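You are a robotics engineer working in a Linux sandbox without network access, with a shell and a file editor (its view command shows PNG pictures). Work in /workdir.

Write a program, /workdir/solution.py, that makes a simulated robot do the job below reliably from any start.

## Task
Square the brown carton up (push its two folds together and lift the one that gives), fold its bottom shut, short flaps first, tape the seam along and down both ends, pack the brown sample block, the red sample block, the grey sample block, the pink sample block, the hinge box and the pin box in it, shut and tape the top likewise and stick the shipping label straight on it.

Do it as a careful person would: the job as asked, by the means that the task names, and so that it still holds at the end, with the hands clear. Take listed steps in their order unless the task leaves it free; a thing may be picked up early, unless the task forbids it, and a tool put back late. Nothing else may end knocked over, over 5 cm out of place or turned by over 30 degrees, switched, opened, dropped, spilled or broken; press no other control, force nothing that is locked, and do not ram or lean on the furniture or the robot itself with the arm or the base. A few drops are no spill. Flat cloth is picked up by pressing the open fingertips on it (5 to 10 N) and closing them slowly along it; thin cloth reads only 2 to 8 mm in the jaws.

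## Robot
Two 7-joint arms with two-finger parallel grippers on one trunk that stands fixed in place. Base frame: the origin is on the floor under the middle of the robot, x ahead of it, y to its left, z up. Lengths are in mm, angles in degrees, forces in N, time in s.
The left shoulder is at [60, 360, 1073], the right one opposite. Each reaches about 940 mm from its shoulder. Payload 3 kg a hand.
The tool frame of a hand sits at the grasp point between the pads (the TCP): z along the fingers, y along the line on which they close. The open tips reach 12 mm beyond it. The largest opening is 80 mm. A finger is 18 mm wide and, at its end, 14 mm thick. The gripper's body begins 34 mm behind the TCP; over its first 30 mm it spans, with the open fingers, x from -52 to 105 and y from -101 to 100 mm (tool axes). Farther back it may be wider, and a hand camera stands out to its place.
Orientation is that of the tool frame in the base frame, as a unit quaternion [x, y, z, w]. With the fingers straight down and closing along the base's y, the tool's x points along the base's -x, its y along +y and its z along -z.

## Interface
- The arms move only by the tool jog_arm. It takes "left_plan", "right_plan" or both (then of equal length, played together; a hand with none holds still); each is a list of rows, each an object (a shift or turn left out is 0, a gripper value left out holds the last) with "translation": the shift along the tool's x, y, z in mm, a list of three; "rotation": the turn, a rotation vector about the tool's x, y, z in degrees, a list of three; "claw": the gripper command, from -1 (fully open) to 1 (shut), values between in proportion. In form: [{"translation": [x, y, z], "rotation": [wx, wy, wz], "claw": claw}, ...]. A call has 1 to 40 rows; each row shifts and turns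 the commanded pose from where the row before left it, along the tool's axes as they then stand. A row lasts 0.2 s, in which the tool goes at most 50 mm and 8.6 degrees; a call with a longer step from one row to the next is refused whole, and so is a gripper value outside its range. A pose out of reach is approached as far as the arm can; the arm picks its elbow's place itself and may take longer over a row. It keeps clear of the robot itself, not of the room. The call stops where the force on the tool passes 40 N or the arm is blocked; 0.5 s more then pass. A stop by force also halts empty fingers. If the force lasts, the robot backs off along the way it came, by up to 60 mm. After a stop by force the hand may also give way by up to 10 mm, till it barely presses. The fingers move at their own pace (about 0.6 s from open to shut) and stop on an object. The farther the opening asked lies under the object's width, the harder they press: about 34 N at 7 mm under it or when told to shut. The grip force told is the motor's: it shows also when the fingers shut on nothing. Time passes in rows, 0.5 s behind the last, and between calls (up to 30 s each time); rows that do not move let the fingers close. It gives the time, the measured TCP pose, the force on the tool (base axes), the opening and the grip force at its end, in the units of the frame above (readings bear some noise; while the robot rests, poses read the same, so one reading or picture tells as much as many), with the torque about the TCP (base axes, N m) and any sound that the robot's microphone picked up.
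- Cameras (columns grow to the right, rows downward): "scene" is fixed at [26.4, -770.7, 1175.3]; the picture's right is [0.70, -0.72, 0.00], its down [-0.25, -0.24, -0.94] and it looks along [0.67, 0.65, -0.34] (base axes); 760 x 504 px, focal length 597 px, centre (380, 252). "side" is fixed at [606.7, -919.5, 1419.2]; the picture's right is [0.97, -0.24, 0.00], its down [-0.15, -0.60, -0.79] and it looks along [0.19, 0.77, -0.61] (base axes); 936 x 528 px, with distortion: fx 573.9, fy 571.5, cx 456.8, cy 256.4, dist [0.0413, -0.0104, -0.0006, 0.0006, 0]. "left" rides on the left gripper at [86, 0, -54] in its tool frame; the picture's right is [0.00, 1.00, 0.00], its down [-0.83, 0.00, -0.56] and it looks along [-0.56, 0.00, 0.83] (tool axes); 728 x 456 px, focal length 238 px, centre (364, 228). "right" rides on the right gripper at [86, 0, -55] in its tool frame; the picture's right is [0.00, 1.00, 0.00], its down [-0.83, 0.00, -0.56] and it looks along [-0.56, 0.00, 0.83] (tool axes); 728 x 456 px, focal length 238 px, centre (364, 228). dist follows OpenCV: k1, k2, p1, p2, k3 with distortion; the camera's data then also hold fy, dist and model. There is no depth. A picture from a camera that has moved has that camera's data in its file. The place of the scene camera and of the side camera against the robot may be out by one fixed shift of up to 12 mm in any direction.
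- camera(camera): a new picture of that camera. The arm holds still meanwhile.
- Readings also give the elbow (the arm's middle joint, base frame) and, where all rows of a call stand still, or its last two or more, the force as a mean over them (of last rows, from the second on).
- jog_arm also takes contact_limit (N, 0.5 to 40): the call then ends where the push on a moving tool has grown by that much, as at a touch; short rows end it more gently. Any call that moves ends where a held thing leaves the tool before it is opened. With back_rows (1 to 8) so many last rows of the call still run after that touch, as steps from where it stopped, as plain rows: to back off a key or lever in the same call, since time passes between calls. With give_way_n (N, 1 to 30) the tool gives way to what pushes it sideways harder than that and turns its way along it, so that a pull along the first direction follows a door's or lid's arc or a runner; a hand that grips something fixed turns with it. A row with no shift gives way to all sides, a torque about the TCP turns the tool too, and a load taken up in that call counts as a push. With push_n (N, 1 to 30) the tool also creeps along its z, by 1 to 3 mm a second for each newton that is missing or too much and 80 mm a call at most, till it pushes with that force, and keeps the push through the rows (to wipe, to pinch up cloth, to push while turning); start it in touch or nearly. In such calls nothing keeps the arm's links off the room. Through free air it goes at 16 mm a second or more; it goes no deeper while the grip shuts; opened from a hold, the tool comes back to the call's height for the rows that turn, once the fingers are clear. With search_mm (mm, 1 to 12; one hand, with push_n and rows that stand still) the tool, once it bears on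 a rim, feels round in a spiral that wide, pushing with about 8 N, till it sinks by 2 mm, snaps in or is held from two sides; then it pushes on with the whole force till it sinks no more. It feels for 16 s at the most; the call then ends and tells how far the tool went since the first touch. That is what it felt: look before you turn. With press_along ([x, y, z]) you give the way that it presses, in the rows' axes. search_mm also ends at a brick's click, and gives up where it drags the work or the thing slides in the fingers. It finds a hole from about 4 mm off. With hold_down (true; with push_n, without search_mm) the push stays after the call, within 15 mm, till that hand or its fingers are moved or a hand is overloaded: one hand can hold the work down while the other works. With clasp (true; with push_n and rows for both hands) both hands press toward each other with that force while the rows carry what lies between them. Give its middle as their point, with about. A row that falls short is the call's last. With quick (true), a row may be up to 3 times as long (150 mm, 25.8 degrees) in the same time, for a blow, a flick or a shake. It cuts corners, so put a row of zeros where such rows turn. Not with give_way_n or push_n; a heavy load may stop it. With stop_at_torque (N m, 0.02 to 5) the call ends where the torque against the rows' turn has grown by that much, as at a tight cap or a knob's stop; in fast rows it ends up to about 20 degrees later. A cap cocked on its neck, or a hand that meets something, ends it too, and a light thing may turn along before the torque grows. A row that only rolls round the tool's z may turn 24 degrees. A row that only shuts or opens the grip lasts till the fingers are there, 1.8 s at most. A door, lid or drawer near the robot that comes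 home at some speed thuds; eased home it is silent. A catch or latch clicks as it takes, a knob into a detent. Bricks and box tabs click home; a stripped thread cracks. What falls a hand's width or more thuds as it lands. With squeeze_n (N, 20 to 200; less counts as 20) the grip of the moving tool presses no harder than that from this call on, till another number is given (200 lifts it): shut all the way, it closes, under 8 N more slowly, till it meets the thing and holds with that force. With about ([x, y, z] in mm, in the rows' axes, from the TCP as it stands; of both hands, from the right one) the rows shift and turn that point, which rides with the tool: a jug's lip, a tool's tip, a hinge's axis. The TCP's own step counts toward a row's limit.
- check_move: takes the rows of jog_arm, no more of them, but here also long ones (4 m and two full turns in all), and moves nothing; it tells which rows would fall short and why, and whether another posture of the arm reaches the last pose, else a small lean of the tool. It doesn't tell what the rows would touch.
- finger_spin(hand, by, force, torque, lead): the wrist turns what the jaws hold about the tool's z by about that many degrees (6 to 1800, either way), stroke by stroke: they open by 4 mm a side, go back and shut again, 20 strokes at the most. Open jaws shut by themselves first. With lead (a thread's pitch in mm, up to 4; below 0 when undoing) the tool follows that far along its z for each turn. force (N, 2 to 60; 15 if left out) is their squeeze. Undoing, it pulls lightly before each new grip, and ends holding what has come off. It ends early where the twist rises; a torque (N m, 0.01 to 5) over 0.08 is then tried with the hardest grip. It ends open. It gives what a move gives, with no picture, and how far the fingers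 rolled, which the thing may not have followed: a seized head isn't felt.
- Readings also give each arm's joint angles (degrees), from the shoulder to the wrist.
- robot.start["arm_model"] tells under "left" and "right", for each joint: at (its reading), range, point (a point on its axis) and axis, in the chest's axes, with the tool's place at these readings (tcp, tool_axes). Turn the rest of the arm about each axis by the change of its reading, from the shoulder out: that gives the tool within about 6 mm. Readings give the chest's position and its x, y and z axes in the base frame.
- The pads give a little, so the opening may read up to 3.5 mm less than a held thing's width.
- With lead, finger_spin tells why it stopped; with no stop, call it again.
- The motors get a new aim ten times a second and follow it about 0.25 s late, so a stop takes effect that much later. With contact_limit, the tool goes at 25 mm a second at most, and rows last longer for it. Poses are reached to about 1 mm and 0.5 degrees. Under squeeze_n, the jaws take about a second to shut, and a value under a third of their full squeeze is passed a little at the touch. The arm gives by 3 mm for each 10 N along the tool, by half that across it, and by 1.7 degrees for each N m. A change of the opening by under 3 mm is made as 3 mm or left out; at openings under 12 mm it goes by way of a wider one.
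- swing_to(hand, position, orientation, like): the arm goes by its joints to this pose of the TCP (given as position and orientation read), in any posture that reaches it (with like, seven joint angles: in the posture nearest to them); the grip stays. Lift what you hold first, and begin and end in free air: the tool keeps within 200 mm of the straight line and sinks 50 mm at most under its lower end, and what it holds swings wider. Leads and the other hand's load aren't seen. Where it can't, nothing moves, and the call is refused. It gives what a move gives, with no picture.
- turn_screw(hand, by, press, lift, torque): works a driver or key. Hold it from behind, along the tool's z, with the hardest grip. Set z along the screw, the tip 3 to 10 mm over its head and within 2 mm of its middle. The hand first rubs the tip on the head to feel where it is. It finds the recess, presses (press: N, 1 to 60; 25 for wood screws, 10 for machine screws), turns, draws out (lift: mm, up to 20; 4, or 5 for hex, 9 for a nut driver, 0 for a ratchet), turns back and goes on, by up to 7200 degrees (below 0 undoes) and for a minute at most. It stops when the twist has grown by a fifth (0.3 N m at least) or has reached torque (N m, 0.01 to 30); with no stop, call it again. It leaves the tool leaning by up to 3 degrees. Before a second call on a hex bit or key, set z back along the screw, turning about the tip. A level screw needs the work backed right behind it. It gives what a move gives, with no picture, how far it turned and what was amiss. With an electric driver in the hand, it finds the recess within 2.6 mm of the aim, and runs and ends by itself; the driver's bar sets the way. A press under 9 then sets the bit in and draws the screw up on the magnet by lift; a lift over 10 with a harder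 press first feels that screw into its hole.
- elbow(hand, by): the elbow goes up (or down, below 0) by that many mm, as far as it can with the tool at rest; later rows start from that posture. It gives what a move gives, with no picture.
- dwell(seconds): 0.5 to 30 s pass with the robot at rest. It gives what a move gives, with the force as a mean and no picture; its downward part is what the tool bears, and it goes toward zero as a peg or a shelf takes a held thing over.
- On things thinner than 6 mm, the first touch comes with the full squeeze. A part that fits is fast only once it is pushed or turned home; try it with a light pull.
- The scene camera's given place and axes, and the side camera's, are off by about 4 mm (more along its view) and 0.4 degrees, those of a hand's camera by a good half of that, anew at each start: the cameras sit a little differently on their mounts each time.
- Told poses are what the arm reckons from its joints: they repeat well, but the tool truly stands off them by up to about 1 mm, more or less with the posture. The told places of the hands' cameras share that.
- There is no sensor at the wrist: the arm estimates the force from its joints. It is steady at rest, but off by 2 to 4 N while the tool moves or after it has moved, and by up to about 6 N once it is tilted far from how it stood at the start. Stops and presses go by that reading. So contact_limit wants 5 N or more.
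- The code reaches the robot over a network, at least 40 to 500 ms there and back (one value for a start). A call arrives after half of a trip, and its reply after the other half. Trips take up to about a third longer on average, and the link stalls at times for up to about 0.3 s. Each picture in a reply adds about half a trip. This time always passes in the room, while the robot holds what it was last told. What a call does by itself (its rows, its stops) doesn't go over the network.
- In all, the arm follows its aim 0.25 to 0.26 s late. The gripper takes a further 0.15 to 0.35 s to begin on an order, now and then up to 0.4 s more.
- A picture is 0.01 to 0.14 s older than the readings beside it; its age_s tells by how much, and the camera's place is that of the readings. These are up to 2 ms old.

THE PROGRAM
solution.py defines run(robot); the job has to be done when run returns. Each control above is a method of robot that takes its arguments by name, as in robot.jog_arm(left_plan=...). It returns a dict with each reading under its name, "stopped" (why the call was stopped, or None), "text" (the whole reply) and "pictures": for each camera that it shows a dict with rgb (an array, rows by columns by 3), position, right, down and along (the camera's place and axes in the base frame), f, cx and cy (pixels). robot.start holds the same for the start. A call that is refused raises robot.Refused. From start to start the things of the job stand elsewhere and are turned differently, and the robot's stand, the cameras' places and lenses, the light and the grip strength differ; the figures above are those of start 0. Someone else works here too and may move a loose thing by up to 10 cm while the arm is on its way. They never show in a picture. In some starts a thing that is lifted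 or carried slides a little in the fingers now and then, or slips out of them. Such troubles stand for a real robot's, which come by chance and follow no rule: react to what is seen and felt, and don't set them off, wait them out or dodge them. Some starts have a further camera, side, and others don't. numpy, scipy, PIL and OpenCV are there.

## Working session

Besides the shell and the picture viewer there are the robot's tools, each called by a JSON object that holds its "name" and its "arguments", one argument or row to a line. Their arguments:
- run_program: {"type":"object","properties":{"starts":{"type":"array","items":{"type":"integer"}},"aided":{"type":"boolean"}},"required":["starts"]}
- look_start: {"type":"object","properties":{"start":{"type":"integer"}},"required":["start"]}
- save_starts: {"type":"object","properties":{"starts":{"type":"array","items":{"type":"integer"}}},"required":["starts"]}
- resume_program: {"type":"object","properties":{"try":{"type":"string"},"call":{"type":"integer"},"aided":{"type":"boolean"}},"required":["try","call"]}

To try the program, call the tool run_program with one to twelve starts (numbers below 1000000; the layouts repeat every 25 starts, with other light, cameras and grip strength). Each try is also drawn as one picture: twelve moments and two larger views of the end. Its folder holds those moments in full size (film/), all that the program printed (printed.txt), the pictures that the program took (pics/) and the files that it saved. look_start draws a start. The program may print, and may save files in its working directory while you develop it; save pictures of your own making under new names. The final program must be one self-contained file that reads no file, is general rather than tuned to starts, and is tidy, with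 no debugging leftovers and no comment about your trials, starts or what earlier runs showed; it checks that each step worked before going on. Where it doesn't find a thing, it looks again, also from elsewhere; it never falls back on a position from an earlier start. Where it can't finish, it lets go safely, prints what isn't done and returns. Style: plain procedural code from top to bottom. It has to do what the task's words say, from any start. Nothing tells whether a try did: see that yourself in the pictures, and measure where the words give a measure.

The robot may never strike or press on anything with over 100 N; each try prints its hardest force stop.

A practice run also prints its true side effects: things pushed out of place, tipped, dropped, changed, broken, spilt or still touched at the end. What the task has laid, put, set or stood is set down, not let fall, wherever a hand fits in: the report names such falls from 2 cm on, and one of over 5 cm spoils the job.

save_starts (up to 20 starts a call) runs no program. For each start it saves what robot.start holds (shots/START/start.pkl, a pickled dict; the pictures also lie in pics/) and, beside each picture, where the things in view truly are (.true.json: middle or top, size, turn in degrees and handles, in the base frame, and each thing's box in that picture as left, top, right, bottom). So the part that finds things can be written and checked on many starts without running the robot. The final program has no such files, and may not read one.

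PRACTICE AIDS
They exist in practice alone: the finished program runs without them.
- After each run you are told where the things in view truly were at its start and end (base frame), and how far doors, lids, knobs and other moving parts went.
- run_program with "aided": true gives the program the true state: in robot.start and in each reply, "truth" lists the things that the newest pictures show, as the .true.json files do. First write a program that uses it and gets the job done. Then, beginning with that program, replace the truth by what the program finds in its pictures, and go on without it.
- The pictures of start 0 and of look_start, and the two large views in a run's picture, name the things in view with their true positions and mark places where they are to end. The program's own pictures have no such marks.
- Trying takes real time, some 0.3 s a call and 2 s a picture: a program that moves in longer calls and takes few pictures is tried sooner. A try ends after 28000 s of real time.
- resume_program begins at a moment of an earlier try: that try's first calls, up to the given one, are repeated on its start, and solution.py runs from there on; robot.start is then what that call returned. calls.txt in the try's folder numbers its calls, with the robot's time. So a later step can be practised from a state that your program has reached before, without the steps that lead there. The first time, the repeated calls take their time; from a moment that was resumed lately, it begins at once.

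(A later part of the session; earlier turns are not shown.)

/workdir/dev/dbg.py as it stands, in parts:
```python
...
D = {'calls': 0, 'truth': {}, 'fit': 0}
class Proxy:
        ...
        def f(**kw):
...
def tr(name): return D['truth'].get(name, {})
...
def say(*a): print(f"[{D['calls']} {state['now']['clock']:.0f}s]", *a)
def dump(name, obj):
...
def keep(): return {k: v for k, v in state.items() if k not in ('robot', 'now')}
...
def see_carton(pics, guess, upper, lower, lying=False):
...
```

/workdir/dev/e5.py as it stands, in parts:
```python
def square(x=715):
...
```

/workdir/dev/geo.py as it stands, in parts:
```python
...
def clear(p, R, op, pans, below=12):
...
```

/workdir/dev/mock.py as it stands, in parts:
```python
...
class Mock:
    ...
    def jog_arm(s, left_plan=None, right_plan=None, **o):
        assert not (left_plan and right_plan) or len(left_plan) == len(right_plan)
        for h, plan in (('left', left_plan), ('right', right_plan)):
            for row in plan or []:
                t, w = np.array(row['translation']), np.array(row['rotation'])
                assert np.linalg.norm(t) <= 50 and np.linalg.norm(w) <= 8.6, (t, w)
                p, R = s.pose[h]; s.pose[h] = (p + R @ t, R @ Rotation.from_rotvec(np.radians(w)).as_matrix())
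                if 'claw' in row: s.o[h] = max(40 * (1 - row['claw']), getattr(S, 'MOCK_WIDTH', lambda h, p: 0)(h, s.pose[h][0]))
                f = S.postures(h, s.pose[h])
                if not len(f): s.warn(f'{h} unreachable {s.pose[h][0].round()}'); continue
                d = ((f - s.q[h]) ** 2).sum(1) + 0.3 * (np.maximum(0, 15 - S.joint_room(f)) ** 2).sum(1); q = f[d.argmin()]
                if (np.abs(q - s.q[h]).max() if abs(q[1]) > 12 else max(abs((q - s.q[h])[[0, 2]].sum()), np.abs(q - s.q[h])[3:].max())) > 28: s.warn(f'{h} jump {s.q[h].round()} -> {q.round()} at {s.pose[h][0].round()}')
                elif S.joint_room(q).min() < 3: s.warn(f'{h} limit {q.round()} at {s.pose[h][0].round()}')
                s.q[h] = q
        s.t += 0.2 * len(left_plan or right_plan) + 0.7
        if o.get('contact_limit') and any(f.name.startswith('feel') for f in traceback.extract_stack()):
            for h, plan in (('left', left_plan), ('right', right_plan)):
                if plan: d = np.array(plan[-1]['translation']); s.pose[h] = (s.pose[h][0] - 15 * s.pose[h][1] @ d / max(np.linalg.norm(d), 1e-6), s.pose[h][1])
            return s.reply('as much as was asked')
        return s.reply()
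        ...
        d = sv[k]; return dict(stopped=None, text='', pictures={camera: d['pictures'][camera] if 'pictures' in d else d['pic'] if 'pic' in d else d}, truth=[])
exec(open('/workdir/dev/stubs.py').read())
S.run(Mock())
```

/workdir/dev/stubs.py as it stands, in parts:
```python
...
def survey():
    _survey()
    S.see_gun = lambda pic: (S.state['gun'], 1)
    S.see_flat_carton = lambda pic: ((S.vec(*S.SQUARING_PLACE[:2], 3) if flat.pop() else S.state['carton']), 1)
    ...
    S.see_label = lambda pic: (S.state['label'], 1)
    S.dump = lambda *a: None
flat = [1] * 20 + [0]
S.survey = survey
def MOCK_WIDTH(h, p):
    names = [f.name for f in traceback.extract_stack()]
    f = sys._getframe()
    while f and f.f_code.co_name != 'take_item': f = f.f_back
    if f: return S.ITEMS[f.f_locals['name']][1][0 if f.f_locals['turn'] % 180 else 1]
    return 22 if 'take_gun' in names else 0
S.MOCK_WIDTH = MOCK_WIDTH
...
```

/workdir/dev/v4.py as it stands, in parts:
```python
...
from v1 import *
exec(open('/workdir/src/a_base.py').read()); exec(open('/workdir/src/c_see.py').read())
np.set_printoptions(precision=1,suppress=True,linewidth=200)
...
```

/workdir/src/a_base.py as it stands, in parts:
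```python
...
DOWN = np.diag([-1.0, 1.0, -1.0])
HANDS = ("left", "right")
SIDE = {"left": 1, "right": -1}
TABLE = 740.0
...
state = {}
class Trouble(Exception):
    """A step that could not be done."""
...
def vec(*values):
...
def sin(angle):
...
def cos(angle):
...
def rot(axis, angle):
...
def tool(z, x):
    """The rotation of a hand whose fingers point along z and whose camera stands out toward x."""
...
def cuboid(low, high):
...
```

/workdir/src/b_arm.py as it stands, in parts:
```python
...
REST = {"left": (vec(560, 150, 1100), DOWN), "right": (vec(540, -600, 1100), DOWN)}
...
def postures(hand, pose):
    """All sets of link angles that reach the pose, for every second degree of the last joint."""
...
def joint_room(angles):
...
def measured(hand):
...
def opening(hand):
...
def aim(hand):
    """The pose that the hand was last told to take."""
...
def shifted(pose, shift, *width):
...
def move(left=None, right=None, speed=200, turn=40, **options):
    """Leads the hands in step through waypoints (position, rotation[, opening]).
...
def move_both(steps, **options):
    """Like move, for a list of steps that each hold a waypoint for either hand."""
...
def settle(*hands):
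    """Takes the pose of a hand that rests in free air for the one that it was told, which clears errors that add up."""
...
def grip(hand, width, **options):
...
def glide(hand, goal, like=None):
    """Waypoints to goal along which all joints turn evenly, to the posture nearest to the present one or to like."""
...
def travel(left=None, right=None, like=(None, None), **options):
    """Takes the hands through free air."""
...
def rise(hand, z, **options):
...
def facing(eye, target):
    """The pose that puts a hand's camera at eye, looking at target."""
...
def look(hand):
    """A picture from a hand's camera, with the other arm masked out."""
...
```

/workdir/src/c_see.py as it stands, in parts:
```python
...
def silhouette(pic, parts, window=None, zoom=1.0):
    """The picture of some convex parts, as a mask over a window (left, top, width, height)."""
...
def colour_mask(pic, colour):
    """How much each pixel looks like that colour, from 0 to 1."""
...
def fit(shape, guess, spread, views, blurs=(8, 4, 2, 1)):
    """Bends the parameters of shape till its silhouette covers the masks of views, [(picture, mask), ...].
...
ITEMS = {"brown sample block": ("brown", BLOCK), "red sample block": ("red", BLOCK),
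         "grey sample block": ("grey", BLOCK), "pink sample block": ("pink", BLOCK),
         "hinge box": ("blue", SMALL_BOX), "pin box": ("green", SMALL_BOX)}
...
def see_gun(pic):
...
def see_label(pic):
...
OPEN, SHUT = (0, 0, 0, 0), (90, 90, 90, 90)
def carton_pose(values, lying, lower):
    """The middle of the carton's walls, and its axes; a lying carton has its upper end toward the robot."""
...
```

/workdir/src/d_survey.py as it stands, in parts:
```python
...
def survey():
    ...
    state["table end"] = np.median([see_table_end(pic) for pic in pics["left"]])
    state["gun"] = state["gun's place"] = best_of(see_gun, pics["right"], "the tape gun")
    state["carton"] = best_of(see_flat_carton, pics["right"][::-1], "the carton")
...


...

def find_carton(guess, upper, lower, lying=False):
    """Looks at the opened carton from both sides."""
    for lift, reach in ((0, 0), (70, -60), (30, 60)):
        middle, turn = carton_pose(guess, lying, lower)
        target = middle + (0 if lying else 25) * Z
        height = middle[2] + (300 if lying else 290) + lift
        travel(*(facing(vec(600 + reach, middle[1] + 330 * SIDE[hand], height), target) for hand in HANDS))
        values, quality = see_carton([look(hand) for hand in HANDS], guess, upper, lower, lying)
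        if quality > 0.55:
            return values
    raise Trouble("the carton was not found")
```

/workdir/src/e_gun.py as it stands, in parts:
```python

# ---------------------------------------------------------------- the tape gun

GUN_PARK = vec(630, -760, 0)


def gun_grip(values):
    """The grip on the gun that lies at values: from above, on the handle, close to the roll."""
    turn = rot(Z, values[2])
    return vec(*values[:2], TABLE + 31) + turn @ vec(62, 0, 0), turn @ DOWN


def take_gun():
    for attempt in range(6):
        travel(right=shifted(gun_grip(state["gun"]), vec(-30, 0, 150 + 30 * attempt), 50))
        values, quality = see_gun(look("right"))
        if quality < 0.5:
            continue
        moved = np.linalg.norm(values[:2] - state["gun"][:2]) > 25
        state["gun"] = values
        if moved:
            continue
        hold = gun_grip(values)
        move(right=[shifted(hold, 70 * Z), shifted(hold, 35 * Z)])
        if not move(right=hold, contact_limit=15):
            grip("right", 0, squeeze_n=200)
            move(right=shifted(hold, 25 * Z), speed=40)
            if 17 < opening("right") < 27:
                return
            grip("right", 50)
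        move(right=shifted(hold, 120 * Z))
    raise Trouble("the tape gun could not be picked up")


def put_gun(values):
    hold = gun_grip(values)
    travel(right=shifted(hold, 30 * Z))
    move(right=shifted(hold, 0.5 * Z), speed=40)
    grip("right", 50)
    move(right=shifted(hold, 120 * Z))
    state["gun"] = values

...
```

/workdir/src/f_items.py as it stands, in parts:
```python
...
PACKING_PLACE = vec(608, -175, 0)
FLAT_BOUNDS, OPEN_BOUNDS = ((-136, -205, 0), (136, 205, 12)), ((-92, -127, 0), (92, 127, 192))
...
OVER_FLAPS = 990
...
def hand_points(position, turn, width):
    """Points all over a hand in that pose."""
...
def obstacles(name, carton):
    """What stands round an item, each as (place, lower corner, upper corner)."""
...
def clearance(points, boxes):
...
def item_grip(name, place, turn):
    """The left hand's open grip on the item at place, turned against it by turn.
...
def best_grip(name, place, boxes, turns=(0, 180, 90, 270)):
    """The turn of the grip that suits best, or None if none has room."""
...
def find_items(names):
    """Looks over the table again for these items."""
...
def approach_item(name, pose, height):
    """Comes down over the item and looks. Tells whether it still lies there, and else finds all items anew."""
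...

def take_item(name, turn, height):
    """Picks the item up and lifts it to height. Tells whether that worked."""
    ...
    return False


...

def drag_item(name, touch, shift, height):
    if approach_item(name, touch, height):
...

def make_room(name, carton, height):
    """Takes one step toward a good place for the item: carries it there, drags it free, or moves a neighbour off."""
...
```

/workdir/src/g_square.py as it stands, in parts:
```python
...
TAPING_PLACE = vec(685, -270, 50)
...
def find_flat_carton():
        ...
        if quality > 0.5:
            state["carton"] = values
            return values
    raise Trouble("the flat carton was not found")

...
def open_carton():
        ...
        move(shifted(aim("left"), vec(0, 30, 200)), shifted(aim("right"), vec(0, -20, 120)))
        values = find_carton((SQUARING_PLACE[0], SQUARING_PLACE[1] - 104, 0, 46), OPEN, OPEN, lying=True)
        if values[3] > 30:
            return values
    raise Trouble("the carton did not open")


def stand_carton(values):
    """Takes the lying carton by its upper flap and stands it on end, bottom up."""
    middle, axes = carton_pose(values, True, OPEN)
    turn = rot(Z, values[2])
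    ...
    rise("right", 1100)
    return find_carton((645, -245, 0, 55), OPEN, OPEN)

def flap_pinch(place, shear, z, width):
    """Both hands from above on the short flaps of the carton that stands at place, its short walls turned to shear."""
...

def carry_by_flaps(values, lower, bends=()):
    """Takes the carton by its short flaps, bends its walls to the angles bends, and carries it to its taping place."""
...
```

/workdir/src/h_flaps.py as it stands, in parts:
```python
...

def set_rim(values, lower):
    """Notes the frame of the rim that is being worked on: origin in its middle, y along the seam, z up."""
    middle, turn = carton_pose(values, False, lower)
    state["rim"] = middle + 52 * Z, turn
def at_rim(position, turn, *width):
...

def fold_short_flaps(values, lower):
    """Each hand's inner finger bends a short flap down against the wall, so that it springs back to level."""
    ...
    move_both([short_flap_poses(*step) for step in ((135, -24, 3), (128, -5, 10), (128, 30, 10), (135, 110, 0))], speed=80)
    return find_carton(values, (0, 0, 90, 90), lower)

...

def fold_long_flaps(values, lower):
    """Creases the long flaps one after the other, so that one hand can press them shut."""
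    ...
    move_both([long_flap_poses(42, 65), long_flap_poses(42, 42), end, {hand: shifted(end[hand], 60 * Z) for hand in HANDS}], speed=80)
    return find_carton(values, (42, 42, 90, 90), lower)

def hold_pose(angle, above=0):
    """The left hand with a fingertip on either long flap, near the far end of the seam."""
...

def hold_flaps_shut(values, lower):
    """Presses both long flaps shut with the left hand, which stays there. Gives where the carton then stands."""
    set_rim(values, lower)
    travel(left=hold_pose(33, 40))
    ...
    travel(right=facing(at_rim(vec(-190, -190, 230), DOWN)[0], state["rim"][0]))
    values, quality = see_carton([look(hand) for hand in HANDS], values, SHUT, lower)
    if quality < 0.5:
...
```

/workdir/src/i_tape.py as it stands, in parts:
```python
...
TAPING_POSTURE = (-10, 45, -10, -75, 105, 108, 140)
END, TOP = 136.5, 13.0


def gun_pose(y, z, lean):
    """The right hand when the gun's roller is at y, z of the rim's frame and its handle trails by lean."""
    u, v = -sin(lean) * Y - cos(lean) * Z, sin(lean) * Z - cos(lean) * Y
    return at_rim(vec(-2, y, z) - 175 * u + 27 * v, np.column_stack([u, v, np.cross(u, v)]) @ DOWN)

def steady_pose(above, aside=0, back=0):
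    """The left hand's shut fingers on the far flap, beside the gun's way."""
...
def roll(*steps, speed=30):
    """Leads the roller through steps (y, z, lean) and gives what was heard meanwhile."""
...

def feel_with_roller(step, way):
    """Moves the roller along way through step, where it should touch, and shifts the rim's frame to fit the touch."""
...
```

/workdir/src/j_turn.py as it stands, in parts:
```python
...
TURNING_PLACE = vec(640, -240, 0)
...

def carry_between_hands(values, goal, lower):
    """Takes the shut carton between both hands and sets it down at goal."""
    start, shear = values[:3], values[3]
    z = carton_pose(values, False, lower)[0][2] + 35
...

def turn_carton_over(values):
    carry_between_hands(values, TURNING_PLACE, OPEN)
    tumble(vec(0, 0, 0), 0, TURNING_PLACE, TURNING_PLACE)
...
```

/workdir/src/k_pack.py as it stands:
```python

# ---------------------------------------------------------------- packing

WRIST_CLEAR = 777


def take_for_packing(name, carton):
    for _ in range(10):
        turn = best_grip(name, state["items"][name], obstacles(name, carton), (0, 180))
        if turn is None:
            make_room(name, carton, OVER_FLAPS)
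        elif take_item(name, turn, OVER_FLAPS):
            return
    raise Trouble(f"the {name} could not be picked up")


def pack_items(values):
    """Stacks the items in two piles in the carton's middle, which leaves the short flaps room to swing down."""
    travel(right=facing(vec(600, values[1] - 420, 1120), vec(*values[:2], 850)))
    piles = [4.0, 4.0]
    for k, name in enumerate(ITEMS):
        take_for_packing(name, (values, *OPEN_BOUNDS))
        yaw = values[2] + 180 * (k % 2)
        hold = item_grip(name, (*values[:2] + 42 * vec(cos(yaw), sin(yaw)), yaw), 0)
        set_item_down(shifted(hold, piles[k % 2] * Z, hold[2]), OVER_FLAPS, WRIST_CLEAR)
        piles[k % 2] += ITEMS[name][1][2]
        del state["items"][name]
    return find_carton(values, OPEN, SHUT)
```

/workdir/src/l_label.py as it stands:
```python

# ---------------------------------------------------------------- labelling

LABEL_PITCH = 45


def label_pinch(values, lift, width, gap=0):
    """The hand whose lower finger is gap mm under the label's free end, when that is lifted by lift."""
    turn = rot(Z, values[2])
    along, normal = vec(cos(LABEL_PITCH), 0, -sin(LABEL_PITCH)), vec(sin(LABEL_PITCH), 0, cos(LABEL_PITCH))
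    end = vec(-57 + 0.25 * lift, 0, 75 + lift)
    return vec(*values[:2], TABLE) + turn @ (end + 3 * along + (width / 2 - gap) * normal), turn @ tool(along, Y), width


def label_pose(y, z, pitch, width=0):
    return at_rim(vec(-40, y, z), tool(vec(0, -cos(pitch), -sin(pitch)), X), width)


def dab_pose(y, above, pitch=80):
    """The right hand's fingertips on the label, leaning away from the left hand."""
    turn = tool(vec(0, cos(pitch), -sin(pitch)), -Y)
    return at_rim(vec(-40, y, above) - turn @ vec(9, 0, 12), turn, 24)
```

```bash
cd /workdir && mkdir -p tmp/bak1 && cp src/*.py tmp/bak1/ && python3 - <<'E'
def sub(path, old, new, count=1):
    s=open(path).read(); assert old in s, (path, old[:60]); open(path,'w').write(s.replace(old,new) if count==0 else s.replace(old,new,count))
S='/workdir/src/'
# ---- survey / find_carton
sub(S+'d_survey.py','''state["gun"] = state["gun's place"] = best_of''','''state["gun"] = best_of''')
s=open(S+'d_survey.py').read()
s=s[:s.index("def find_carton")]+'''def find_carton(guess, upper, lower, lying=False):
    """Looks at the opened carton from both sides, and notes where it is and in what shape."""
    guesses = [vec(*guess[:4])]
    for lift, reach in ((0, 0), (70, -60), (30, 60)):
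        middle, turn = carton_pose(guess, lying, lower)
        target = middle + (0 if lying else 25) * Z
        height = middle[2] + (300 if lying else 290) + lift
        travel(*(facing(vec(600 + reach, middle[1] + 330 * SIDE[hand], height), target) for hand in HANDS))
        pics = [look(hand) for hand in HANDS]
        for start in guesses:
            values, quality = see_carton(pics, start, upper, lower, lying)
            if quality > 0.55:
                state["carton"], state["shape"] = values, (upper, lower, lying)
                return values
        guesses = [vec(*values[:2], guess[2] + yaw, guess[3]) for yaw in (0, 30, -30)]
    raise Trouble("the carton was not found")


def carton_is_at(place):
    values = state["carton"]
    return np.linalg.norm(values[:2] - place[:2]) < 20 and abs(values[2] - place[2]) < 7
'''
open(S+'d_survey.py','w').write(s)

# ---- gun
open(S+'e_gun.py','w').write('''

# ---------------------------------------------------------------- the tape gun

GUN_PARK = vec(630, -760, 0)
GUN_GRIP = vec(62, 0, 31)


def gun_grip(values):
    """The grip on the gun that lies at values: from above, on the handle, close to the roll."""
    turn = rot(Z, values[2])
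    return vec(*values[:2], TABLE) + turn @ GUN_GRIP, turn @ DOWN


def handle_in_hand():
    """How deep the gun's handle lies between the fingers and how it is tilted there, as the hand's camera sees it."""
    pic = look("right")
    position, turn = measured("right")
    handle = cuboid((-50, -11, 15), (62, 11, 43)) - GUN_GRIP

    def shape(values):
        return [handle @ (turn @ DOWN @ rot(Y, values[1])).T + position + values[0] * turn[:, 2]]

    return fit(shape, (0, 0), (10, 10), [(pic, colour_mask(pic, "red"))], (16, 8, 4))[0]


def gun_sits_well():
    return 17 < opening("right") < 24 and np.abs(handle_in_hand() - state["handle"]).max() < 3


def take_gun():
    for attempt in range(8):
        above = shifted(gun_grip(state["gun"]), vec(-30, 0, 150), 50)
        travel(right=above if attempt % 4 < 3 else (vec(660, -560, 1050), rot(Y, 15) @ DOWN, 50))
        values, quality = see_gun(look("right"))
        if quality < 0.5:
            continue
        moved = np.linalg.norm(values[:2] - state["gun"][:2]) > 25
        state["gun"] = values
        if moved or attempt % 4 == 3:
            continue
        hold = gun_grip(values)
        move(right=[shifted(hold, 70 * Z), shifted(hold, 35 * Z)])
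        if not move(right=hold, contact_limit=15):
            grip("right", 0, squeeze_n=200)
            state["handle"], state["right", "load"] = handle_in_hand(), values
            state.setdefault("gun's place", values)
            move(right=shifted(hold, 45 * Z), speed=40)
            if gun_sits_well():
                return
            put_gun(values)
        rise("right", TABLE + 150)
    raise Trouble("the tape gun could not be picked up")


def put_gun(values):
    """Lays the gun down by feel, as it may have slid in the fingers."""
    hold = gun_grip(values)
    if opening("right") > 10:
        travel(right=shifted(hold, 45 * Z))
        move(right=hold, contact_limit=10, speed=20)
        state["gun"] = values
    grip("right", 50)
    state["right", "load"] = None
    rise("right", TABLE + 150)


def lay_gun(values):
    """Puts the gun down and sees to it that it lies at values."""
    for _ in range(3):
        put_gun(values)
        seen, quality = see_gun(look("right"))
        if quality > 0.5 and np.linalg.norm(seen[:2] - values[:2]) < 25 and abs(seen[2] - values[2]) < 12:
            return
        take_gun()
    raise Trouble("the tape gun could not be laid in its place")


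def park_gun():
    """Lays the gun out of the carton's way."""
    if state["gun"][1] > GUN_PARK[1] + 30:
        take_gun()
        lay_gun(GUN_PARK)
''')

# ---- items
s=open(S+'f_items.py').read()
a=s.index("def take_item"); b=s.index("def drag_item")
s=s[:a]+'''def holds_item(name, turn):
    return abs(opening("left") + 1 - ITEMS[name][1][0 if turn % 180 else 1]) < 4


def set_item_down(hold, height, lowest=TABLE):
    """Sets the held item down by feel, at about the pose hold but not under lowest, lets go and rises to height."""
    move(left=shifted(hold, max(16, lowest + 8 - hold[0][2]) * Z), speed=120)
    settle("left")
    move(left=shifted(hold, max(-5, lowest - hold[0][2]) * Z), contact_limit=6, speed=20)
    grip("left", hold[2])
    state["left", "load"] = None
    move(left=shifted(aim("left"), 30 * Z), speed=80)
    rise("left", height)


def bring_item(name, turn, goal, height):
    """Picks the item up and brings it over the pose goal, at height. Tells whether it is then in the hand."""
    if not approach_item(name, item_grip(name, state["items"][name], turn), height):
        return False
    hold = item_grip(name, state["items"][name], turn)
    move(left=[shifted(hold, 60 * Z, hold[2]), shifted(hold, 28 * Z)], speed=120)
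    if not move(left=hold, contact_limit=7):
        grip("left", 0, squeeze_n=20)
        state["left", "load"] = hold
        move(left=shifted(hold, 15 * Z), speed=40)
        if not holds_item(name, turn):
            set_item_down(hold, height)
        rise("left", height)
        if holds_item(name, turn) and state["left", "load"]:
            travel(left=shifted(goal, (height - goal[0][2]) * Z))
            settle("left")
            if holds_item(name, turn):
                return True
    state["left", "load"] = None
    find_items(state["items"])
    return False


def carry_item(name, turn, place, height):
    goal = item_grip(name, place, turn)
    if bring_item(name, turn, goal, height):
        set_item_down(goal, height)
        state["items"][name] = place


'''+s[b:]
open(S+'f_items.py','w').write(s)

# ---- squaring
sub(S+'g_square.py','''        if values[3] > 30:
            return values
''','''        if values[3] > 30:
            return
''')
sub(S+'g_square.py','''def stand_carton(values):
    """Takes the lying carton by its upper flap and stands it on end, bottom up."""
''','''def stand_carton():
    """Takes the lying carton by its upper flap and stands it on end, bottom up."""
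    values = state["carton"]
''')
sub(S+'g_square.py',"    return find_carton((645, -245, 0, 55), OPEN, OPEN)","    find_carton((645, -245, 0, 55), OPEN, OPEN)")
s=open(S+'g_square.py').read()
s=s[:s.index("def carry_by_flaps")]+'''def carry_by_flaps(goal, lower, bends=()):
    """Takes the carton by its short flaps, bends its walls to the angles bends, and sets it down at goal."""
    values = state["carton"]
    start, shears = values[:3], (values[3], *bends)
    z = carton_pose(values, False, lower)[0][2] + 123
    travel(*flap_pinch(start, shears[0], z + 75, 50).values())
    move_both([flap_pinch(start, shears[0], z, 50)], speed=80)
    move_both([flap_pinch(start, shears[0], z, 0)], squeeze_n=200)
    move_both([flap_pinch(start, shear, z + 5, 0) for shear in shears], turn=25)
    move_both([flap_pinch(place, shears[-1], z + 5, 0) for place in np.linspace(start, goal, 7)[1:]], speed=100, turn=20)
    move_both([flap_pinch(goal, shears[-1], z, 0)])
    move_both([flap_pinch(goal, shears[-1], z, 60)])
    move_both([flap_pinch(goal, shears[-1], z + 75, 60)])
    if abs(find_carton((*goal, 90), OPEN, lower)[3] - 90) > 7:
        raise Trouble("the carton does not stay square")
    if not carton_is_at(goal):
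        raise Trouble("the carton slipped while it was carried")


def square_carton():
    """Bends the walls well past square, so that they spring back to square."""
    carry_by_flaps(TAPING_PLACE, OPEN, (135, 94))
'''
open(S+'g_square.py','w').write(s)

# ---- flaps
sub(S+'h_flaps.py','''def fold_short_flaps(values, lower):''','''def fold_short_flaps(lower):''')
sub(S+'h_flaps.py','''    set_rim(values, lower)
    travel(*short_flap''','''    set_rim(state["carton"], lower)
    travel(*short_flap''')
sub(S+'h_flaps.py','''    return find_carton(values, (0, 0, 90, 90), lower)''','''    if min(find_carton(state["carton"], (0, 0, 90, 90), lower)[6:]) < 75:
        raise Trouble("a short flap stands up again")''')
sub(S+'h_flaps.py','''def fold_long_flaps(values, lower):''','''def fold_long_flaps(lower):''')
sub(S+'h_flaps.py','''    set_rim(values, lower)
    start = long''','''    set_rim(state["carton"], lower)
    start = long''')
sub(S+'h_flaps.py','''    return find_carton(values, (42, 42, 90, 90), lower)''','''    if min(find_carton(state["carton"], (42, 42, 90, 90), lower)[4:6]) < 25:
        raise Trouble("a long flap stands up again")''')
sub(S+'h_flaps.py','''def hold_flaps_shut(values, lower):
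    """Presses both long flaps shut with the left hand, which stays there. Gives where the carton then stands."""
    set_rim(values, lower)''','''def hold_flaps_shut(lower):
    """Presses both long flaps shut with the left hand, which stays there."""
    set_rim(state["carton"], lower)''')
sub(S+'h_flaps.py','''for hand in HANDS], values, SHUT, lower)''','''for hand in HANDS], state["carton"], SHUT, lower)''')
sub(S+'h_flaps.py','''    set_rim(values, lower)
    return values
''','''    state["carton"] = values
    set_rim(values, lower)
''')

# ---- tape
s=open(S+'i_tape.py').read()
s=s.replace("END, TOP = 136.5, 13.0","END, TOP = 136.5, 13.0\nGUN_LENGTH = 175.0").replace("- 175 * u",'- state["gun length"] * u')
a=s.index("def feel_with_roller")
s=s[:a]+'''def bring_gun():
    """Fetches the gun, and feels with its roller for the carton's top, which tells how far it stands out of the hand."""
    state["gun length"] = GUN_LENGTH
    take_gun()
    move(right=shifted(aim("right"), 100 * Z))
    move(right=glide("right", gun_pose(-175, 60, -30), like=TAPING_POSTURE), speed=150, turn=30)
    touch = shifted(gun_pose(-95, TOP, -2), -45 * state["rim"][1][:, 0])
    move(right=shifted(touch, 30 * Z), speed=100, turn=25)
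    if not gun_sits_well() or not move(right=shifted(touch, -12 * Z), contact_limit=6, speed=15):
        raise Trouble("the gun has shifted in the fingers")
    state["gun length"] += aim("right")[0][2] - touch[0][2]
    if abs(state["gun length"] - GUN_LENGTH) > 15:
        raise Trouble("the gun has slid in the fingers")
    move(shifted(aim("left"), (hold_pose(90, -11)[0][2] - aim("left")[0][2]) * Z), shifted(aim("right"), 20 * Z), speed=30)


def roll_tape():
    """Rolls the tape up one end wall, along the seam and down the other end wall, and cuts it there.

    The roller goes round the corners in the air, because it would jam on them.
    """
    roll((-150, 35, -25), (-155, 0, -38), (-147, -62, -38), speed=70)
    settle("right")
    for wall in END - vec(5, 10):
        if "rip" in roll((-147, -62, -38), (-wall, -62, -38), (-wall, -2, -38)):
            break
        roll((-147, -2, -38))
    else:
        raise Trouble("the tape did not catch on the end wall")
    roll((-END, 8, -36), (-131, 18, -22), (-118, 20, -2))
    settle("right")
    if "rip" not in roll((-118, TOP - 1.5, -2), (-15, TOP - 1.5, -2), speed=40):
        raise Trouble("the tape did not catch on the seam")
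    move(left=[hold_pose(90, 30), shifted(hold_pose(90, 50), state["rim"][1] @ (90 * X), 0), steady_pose(30, 30), steady_pose(8)], speed=80)
    settle("left")
    move(left=steady_pose(-10), speed=30)
    roll((121, TOP - 1.5, -2), speed=40)
    roll((125, TOP + 3, 5), (135, TOP + 3, 35), (END + 7, 6, 56), (END + 7, -12, 56))
    settle("right")
    for wall in END + np.arange(1, -12, -2.5):
        if "rip" in roll((wall, -12, 56), speed=20):
            break
    if "rip" not in roll((wall - 1, -12, 56), (wall - 1, -57, 56)):
        raise Trouble("the tape did not catch on the second end wall")
    for lean in (38, 34, 30, 26):
        if "snap" in roll((wall + 0.5, -57, lean), speed=20):
            break
    else:
        raise Trouble("the tape was not cut")
    roll((175, -55, 30), speed=50)


def tape_seam(lower):
    hold_flaps_shut(lower)
    bring_gun()
    roll_tape()
    move(left=[steady_pose(30, 30), steady_pose(170, 190, 200)], speed=120)
    move(right=[gun_pose(175, 60, 20), gun_pose(-60, 90, 0)], speed=120, turn=30)
    travel(right=shifted(gun_grip(GUN_PARK), 200 * Z))
    lay_gun(GUN_PARK if lower == OPEN else state["gun's place"])
    if min(find_carton(state["carton"], SHUT, lower)[4:6]) < 80:
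        raise Trouble("the tape does not hold the flaps")
'''
open(S+'i_tape.py','w').write(s)

# ---- turning
sub(S+'j_turn.py','''def carry_between_hands(values, goal, lower):
    """Takes the shut carton between both hands and sets it down at goal."""
''','''def carry_between_hands(goal, lower):
    """Takes the shut carton between both hands and sets it down at goal."""
    values = state["carton"]
''')
sub(S+'j_turn.py','''def turn_carton_over(values):
    carry_between_hands(values, TURNING_PLACE, OPEN)''','''def turn_carton_over():
    carry_between_hands(TURNING_PLACE, OPEN)''')
sub(S+'j_turn.py',"    return find_carton(","    find_carton(")

# ---- packing
open(S+'k_pack.py','w').write('''

# ---------------------------------------------------------------- packing

WRIST_OVER_FLAPS = 777


def packing_grip(name):
    """The grip on the item where it belongs: in two piles in the carton's middle, which leaves the short flaps room to swing down."""
    names, values = list(ITEMS), state["carton"]
    k = names.index(name)
    yaw = values[2] + 180 * (k % 2)
    hold = item_grip(name, (*values[:2] + 42 * vec(cos(yaw), sin(yaw)), yaw), 0)
    return shifted(hold, (4 + sum(ITEMS[under][1][2] for under in names[k % 2:k:2])) * Z, hold[2])


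def bring_for_packing(name):
    carton = (state["carton"], *OPEN_BOUNDS)
    for _ in range(12):
        turn = best_grip(name, state["items"][name], obstacles(name, carton), (0, 180))
        if turn is None:
            make_room(name, carton, OVER_FLAPS)
        elif bring_item(name, turn, packing_grip(name), OVER_FLAPS):
            return
    raise Trouble(f"the {name} could not be picked up")


def pack_items():
    """The left hand packs, while the right hand's camera watches that the carton stays where it is."""
    if not carton_is_at(PACKING_PLACE):
        carry_by_flaps(PACKING_PLACE, SHUT)
    values = state["carton"]
    travel(right=facing(vec(600, values[1] - 420, 1120), vec(*values[:2], 850)))
    find_items(state["items"])
    before = see_carton([look("right")], values, OPEN, SHUT)[0]
    for name in list(state["items"]):
        bring_for_packing(name)
        if np.abs(see_carton([look("right")], before, OPEN, SHUT)[0] - before)[:3].max() > 5:
            raise Trouble("the carton has been moved")
        set_item_down(packing_grip(name), OVER_FLAPS, WRIST_OVER_FLAPS)
        del state["items"][name]
    find_carton(values, OPEN, SHUT)
''')

# ---- label
open(S+'l_label.py','w').write('''

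# ---------------------------------------------------------------- labelling

LABEL_PITCH = 45
LABEL_ASIDE = 40
ASIDE_PLACE = vec(628, -318, 35)
SHUT_BOUNDS = ((-89, -124, 0), (89, 124, 108))


def label_pinch(values, lift, width, gap=0):
    """The hand whose lower finger is gap mm under the label's free end, when that is lifted by lift."""
    turn = rot(Z, values[2])
    along, normal = vec(cos(LABEL_PITCH), 0, -sin(LABEL_PITCH)), vec(sin(LABEL_PITCH), 0, cos(LABEL_PITCH))
    end = vec(-57 + 0.25 * lift, 0, 75 + lift)
    return vec(*values[:2], TABLE) + turn @ (end + 3 * along + (width / 2 - gap) * normal), turn @ tool(along, Y), width


def label_pose(y, z, pitch, width=0):
    """The hand that lays the label along the seam, its free end first."""
    return at_rim(vec(-LABEL_ASIDE, y, z), tool(vec(0, -cos(pitch), -sin(pitch)), X), width)


def dab_pose(x, y, above, pitch):
    """A hand's fingertips over the carton's top, leaning away from the hand that lays the label."""
    turn = tool(vec(0, cos(pitch), -sin(pitch)), -Y)
    return at_rim(vec(x, y, above) - turn @ vec(9, 0, 12), turn, 24)


def find_label(hand):
    """Looks for the label on its feeder."""
    for back, height in ((140, 1050), (190, 1080), (100, 1020)):
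        target = vec(*state["label"][:2], TABLE + 75)
        travel(**{hand: (*facing(target + vec(-back, 60 * SIDE[hand], height - target[2]), target), 80)})
        values, quality = see_label(look(hand))
        if quality > 0.5:
            state["label"] = values
            return values
    raise Trouble("the label was not found on its feeder")


def holds_label(hand):
    """Whether the hand's camera sees white where the label should stand out of the fingers."""
    pic = look(hand)
    position, turn = measured(hand)
    spot = silhouette(pic, [cuboid((-30, -10, 35), (30, 10, 80)) @ turn.T + position]) > 0
    return pic["light"][spot].mean()


def take_label(hand):
    """Lifts the label's free end on the lower finger, pinches it and draws the label off its feeder."""
    values = find_label(hand)
    back = rot(Z, values[2]) @ -X
    start = label_pinch(values, 0, 40, 8)
    travel(**{hand: shifted(start, 20 * back + 150 * Z, 40)})
    move(**{hand: shifted(start, 20 * back + 10 * Z)}, speed=120)
    settle(hand)
    move(**{hand: start}, speed=40)
    move(**{hand: [label_pinch(values, *step) for step in ((0, 40), (10, 36), (20, 26), (27, 12), (30, 0))]}, speed=20, squeeze_n=200)
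    grip(hand, 0)
    move(**{hand: [shifted(aim(hand), 15 * back + 50 * Z), shifted(aim(hand), 50 * back + 150 * Z)]}, speed=80)


def lay_label(hand):
    """Lays the label on the carton, and pins it with the other hand while the glued finger pulls free."""
    other = HANDS[hand == "left"]
    set_rim(state["carton"][:4] + (0, 0, 180 * (hand == "right"), 0), SHUT)
    travel(**{other: dab_pose(-LABEL_ASIDE, -130, 110, 60)})
    travel(**{hand: label_pose(5, 140, 45)})
    settle(*HANDS)
    move(**{hand: [label_pose(*step) for step in ((5, 90, 45), (12, 80, 45), (28, 58, 45), (38, 38, 47), (42, 28, 48))]}, speed=40)
    move(**{other: [dab_pose(-LABEL_ASIDE, -75, 25, 60), dab_pose(-LABEL_ASIDE, -42, 8, 60)]}, speed=80)
    move(**{other: dab_pose(-LABEL_ASIDE, -42, -4, 60)}, speed=20)
    move(**{hand: label_pose(42, 32, 48, 12)})
    move(**{hand: label_pose(80, 32, 48)[:2]}, speed=15)
    move(**{hand: label_pose(110, 160, 48, 12)}, speed=120)
    move(**{other: dab_pose(-LABEL_ASIDE, -60, 160, 60)}, speed=120)


def press_label(x):
    """Dabs the label down from end to end."""
    set_rim(state["carton"], SHUT)
    travel(REST["left"], dab_pose(x, -50, 120, 80))
    move(right=dab_pose(x, -50, 10, 80), speed=120)
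    settle("right")
    move(right=[dab_pose(x, y, above, 80) for y in range(-50, 51, 14) for above in (7, -4, -4, 7)], speed=30)
    rise("right", 1000)


def stick_label():
    start = label_pinch(state["label"], 0, 40, 8)
    if clearance(hand_points(*start) + rot(Z, state["label"][2]) @ (-20 * X), [(state["carton"], *SHUT_BOUNDS)]) < 15:
        carry_between_hands(ASIDE_PLACE, SHUT)
        find_carton((*ASIDE_PLACE, 90), SHUT, SHUT)
    hand = "left" if joint_room(postures("left", start)).min(1).max(initial=0) > 20 else "right"
    travel(**{other: REST[other] for other in HANDS if other != hand})
    take_label(hand)
    holds_label(hand)
    lay_label(hand)
    press_label(-SIDE[hand] * LABEL_ASIDE)
    find_carton(state["carton"], SHUT, SHUT)
''')

open(S+'m_run.py','w').write('''

# ---------------------------------------------------------------- the job

def back_off():
    """Lifts the hands clear, and puts back the gun or the item that they hold."""
    settle(*HANDS)
    for hand in HANDS:
        if not state[hand, "load"]:
            grip(hand, max(opening(hand), 30))
        rise(hand, 1080, speed=100)
    if state["left", "load"]:
        travel(left=shifted(state["left", "load"], 230 * Z))
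        set_item_down(state["left", "load"], 1030)
    if state["right", "load"] is not None:
        travel(left=REST["left"])
        travel(right=shifted(gun_grip(GUN_PARK), 250 * Z))
        put_gun(GUN_PARK)


def persist(step, *args):
    """Does a step. If it goes wrong, backs off, looks for the carton again and tries anew."""
    for tries_left in (3, 2, 1, 0):
        try:
            return step(*args)
        except Trouble as trouble:
            print(f"{step.__name__}: {trouble}")
            back_off()
            if not tries_left:
                raise
            if state["shape"]:
                find_carton(state["carton"], *state["shape"])


STEPS = (("find the things", survey),
         ("clear the carton's place", clear_carton_area),
         ("lay the tape gun aside", park_gun),
         ("open the carton", open_carton),
         ("stand it on end", stand_carton),
         ("square it up", square_carton),
         ("fold the bottom's short flaps", fold_short_flaps, OPEN),
         ("fold the bottom's long flaps", fold_long_flaps, OPEN),
         ("tape the bottom", tape_seam, OPEN),
         ("turn the carton over", turn_carton_over),
         ("pack it", pack_items),
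         ("carry it to the taping place", carry_by_flaps, TAPING_PLACE, SHUT),
         ("fold the top's short flaps", fold_short_flaps, SHUT),
         ("fold the top's long flaps", fold_long_flaps, SHUT),
         ("tape the top", tape_seam, SHUT),
         ("stick the label on", stick_label))


def run(robot):
    state.clear()
    state.update(robot=robot, now=dict(robot.start), heard="", shape=None)
    for hand in HANDS:
        state[hand, "aim"], state[hand, "load"] = measured(hand), None
    for k, (_, *step) in enumerate(STEPS):
        try:
            persist(*step)
        except (Trouble, robot.Refused) as trouble:
            print(f"Stopped, because {trouble}. Not done: {', '.join(what for what, *_ in STEPS[k:])}.")
            return
    print("The carton is packed, taped and labelled.")
''')
E
cat > dev/r2.py <<'E'

_run, _persist, _handle = run, persist, handle_in_hand
def persist(step, *args):
    _persist(step, *args); name = step.__name__ + ('2' if args and args[-1] == SHUT else '')
    pickle.dump(keep(), open(f'state_{name}.pkl', 'wb')); D.setdefault('done', []).append(f"{name}@{D['calls']}")
def handle_in_hand():
    v = _handle(); g = tr('red tape gun'); p, R = measured('right')
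    if D.get('verbose'): say('handle', v, R.T @ (np.array(g['centre']) - p) if g else '', opening('right'))
    return v
_holds_label = holds_label
def holds_label(hand): r = _holds_label(hand); say('label in hand', r); return r
def run(robot):
    D['quiet'] = True; D['verbose'] = True
    try: _run(Proxy(robot))
    finally: say(' '.join(D.get('done', [])[-4:]), 'gun length', state.get('gun length'))
E
python3 - <<'E'
p='/workdir/dev/stubs.py'; s=open(p).read()
s=s.replace("f.f_code.co_name != 'take_item'","f.f_code.co_name != 'bring_item'").replace("return 22 if 'take_gun' in names else 0","return 22 if 'take_gun' in names else 0")
s=s.replace("    S.dump = lambda *a: None","    S.dump = lambda *a: None\n    S._handle = lambda: S.vec(0, 0)")
s=s.replace("S.survey = survey\n","S.survey = survey\nS.STEPS = ((S.STEPS[0][0], survey),) + S.STEPS[1:]\n")
open(p,'w').write(s)
p='/workdir/dev/mock.py'; s=open(p).read()
s=s.replace("f.name.startswith('feel')","f.name == 'bring_gun' and 'gun_sits_well() or' in f.line").replace("- 15 * s.pose","- 12 * s.pose")
open(p,'w').write(s)
E
bash dev/mk.sh dbg.py r2.py && python3 dev/mock.py 13 2>&1 | cut -c1-150 | tail -32
```

```text
built 1576
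[14 12s] handle [0. 0.]  22
[15 14s] handle [0. 0.]  22
   WARN ('open_carton', 992) left limit [  0.  96. -79. -63.  83. 117. -16.] at [ 655. -149.  758.]
   WARN ('open_carton', 993) left limit [ -3.  97. -79. -59.  80. 121. -14.] at [ 655. -174.  758.]
   WARN ('fold_short_flaps', 1080) left limit [ -10.   42.  -56.  -79.   35.  102. -162.] at [ 518. -173. 1054.]
   WARN ('fold_short_flaps', 1081) left limit [ -11.   42.  -55.  -80.   34.  105. -162.] at [ 518. -173. 1037.]
   WARN ('fold_short_flaps', 1082) left limit [ -13.   44.  -51.  -80.   35.  108. -162.] at [ 524. -178. 1004.]
[94 185s] handle [0. 0.]  22
[95 187s] handle [0. 0.]  22
[99 203s] handle [0. 0.]  22
   WARN ('roll', 1160) right limit [-54.  83.  80. -69.  19. 143. 162.] at [ 901. -454. 1050.]
   WARN ('roll', 1160) right jump [ -74.   85.   96. -156.    4.  213.  118.] -> [ -95.   39.  111. -144.  131.  150.   28.] at [ 552. -161. 1111.]
   WARN ('tape_seam', 1222) right jump [ -37.   12.   29. -109.  101.  120.   96.] -> [   0.   12.  -13. -108.  103.  113.   94.] at [ 756. -349. 1188
   WARN ('tape_seam', 1222) right limit [   6.   96. -114.  -69.  113.   66.   -4.] at [ 705. -726.  977.]
   WARN ('put_gun', 687) right limit [   2.   97. -112.  -67.  105.   72.  -12.] at [ 672. -787.  950.]
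   WARN ('tumble', 1272) left limit [  34.   98.  -87. -109.  -50.  180.   14.] at [640. -73. 936.]
   WARN ('tumble', 1273) left limit [  33.   99.  -86. -107.  -54.  179.   18.] at [640. -77. 921.]
   WARN ('tumble', 1275) left limit [  29.   98.  -82. -101.  -64.  173.   28.] at [640. -94. 876.]
   WARN ('find_carton', 614) right limit [  41.   96. -116. -108.  108.   22.  -18.] at [ 582. -400. 1042.]
   WARN ('find_carton', 614) right jump [  44.   97. -118. -109.  100.   30.  -54.] -> [  55.   68. -102. -109.   77.   58.  -58.] at [ 585. -406. 104
   WARN ('carry_by_flaps', 1041) right limit [  59.   98. -112. -111.   83.   52.  -42.] at [ 578. -388.  990.]
[324 609s] handle [0. 0.]  22
[325 611s] handle [0. 0.]  22
[329 624s] handle [0. 0.]  22
stick_label: the left arm can't reach [852. 116. 994.]
stick_label: the left arm can't reach [852. 116. 994.]
stick_label: the left arm can't reach [852. 116. 994.]
stick_label: the left arm can't reach [852. 116. 994.]
Stopped, because the left arm can't reach [852. 116. 994.]. Not done: stick the label on.
[387 743s] carry_by_flaps2@298 fold_short_flaps2@305 fold_long_flaps2@312 tape_seam2@358 gun length 175.00000000000114
```

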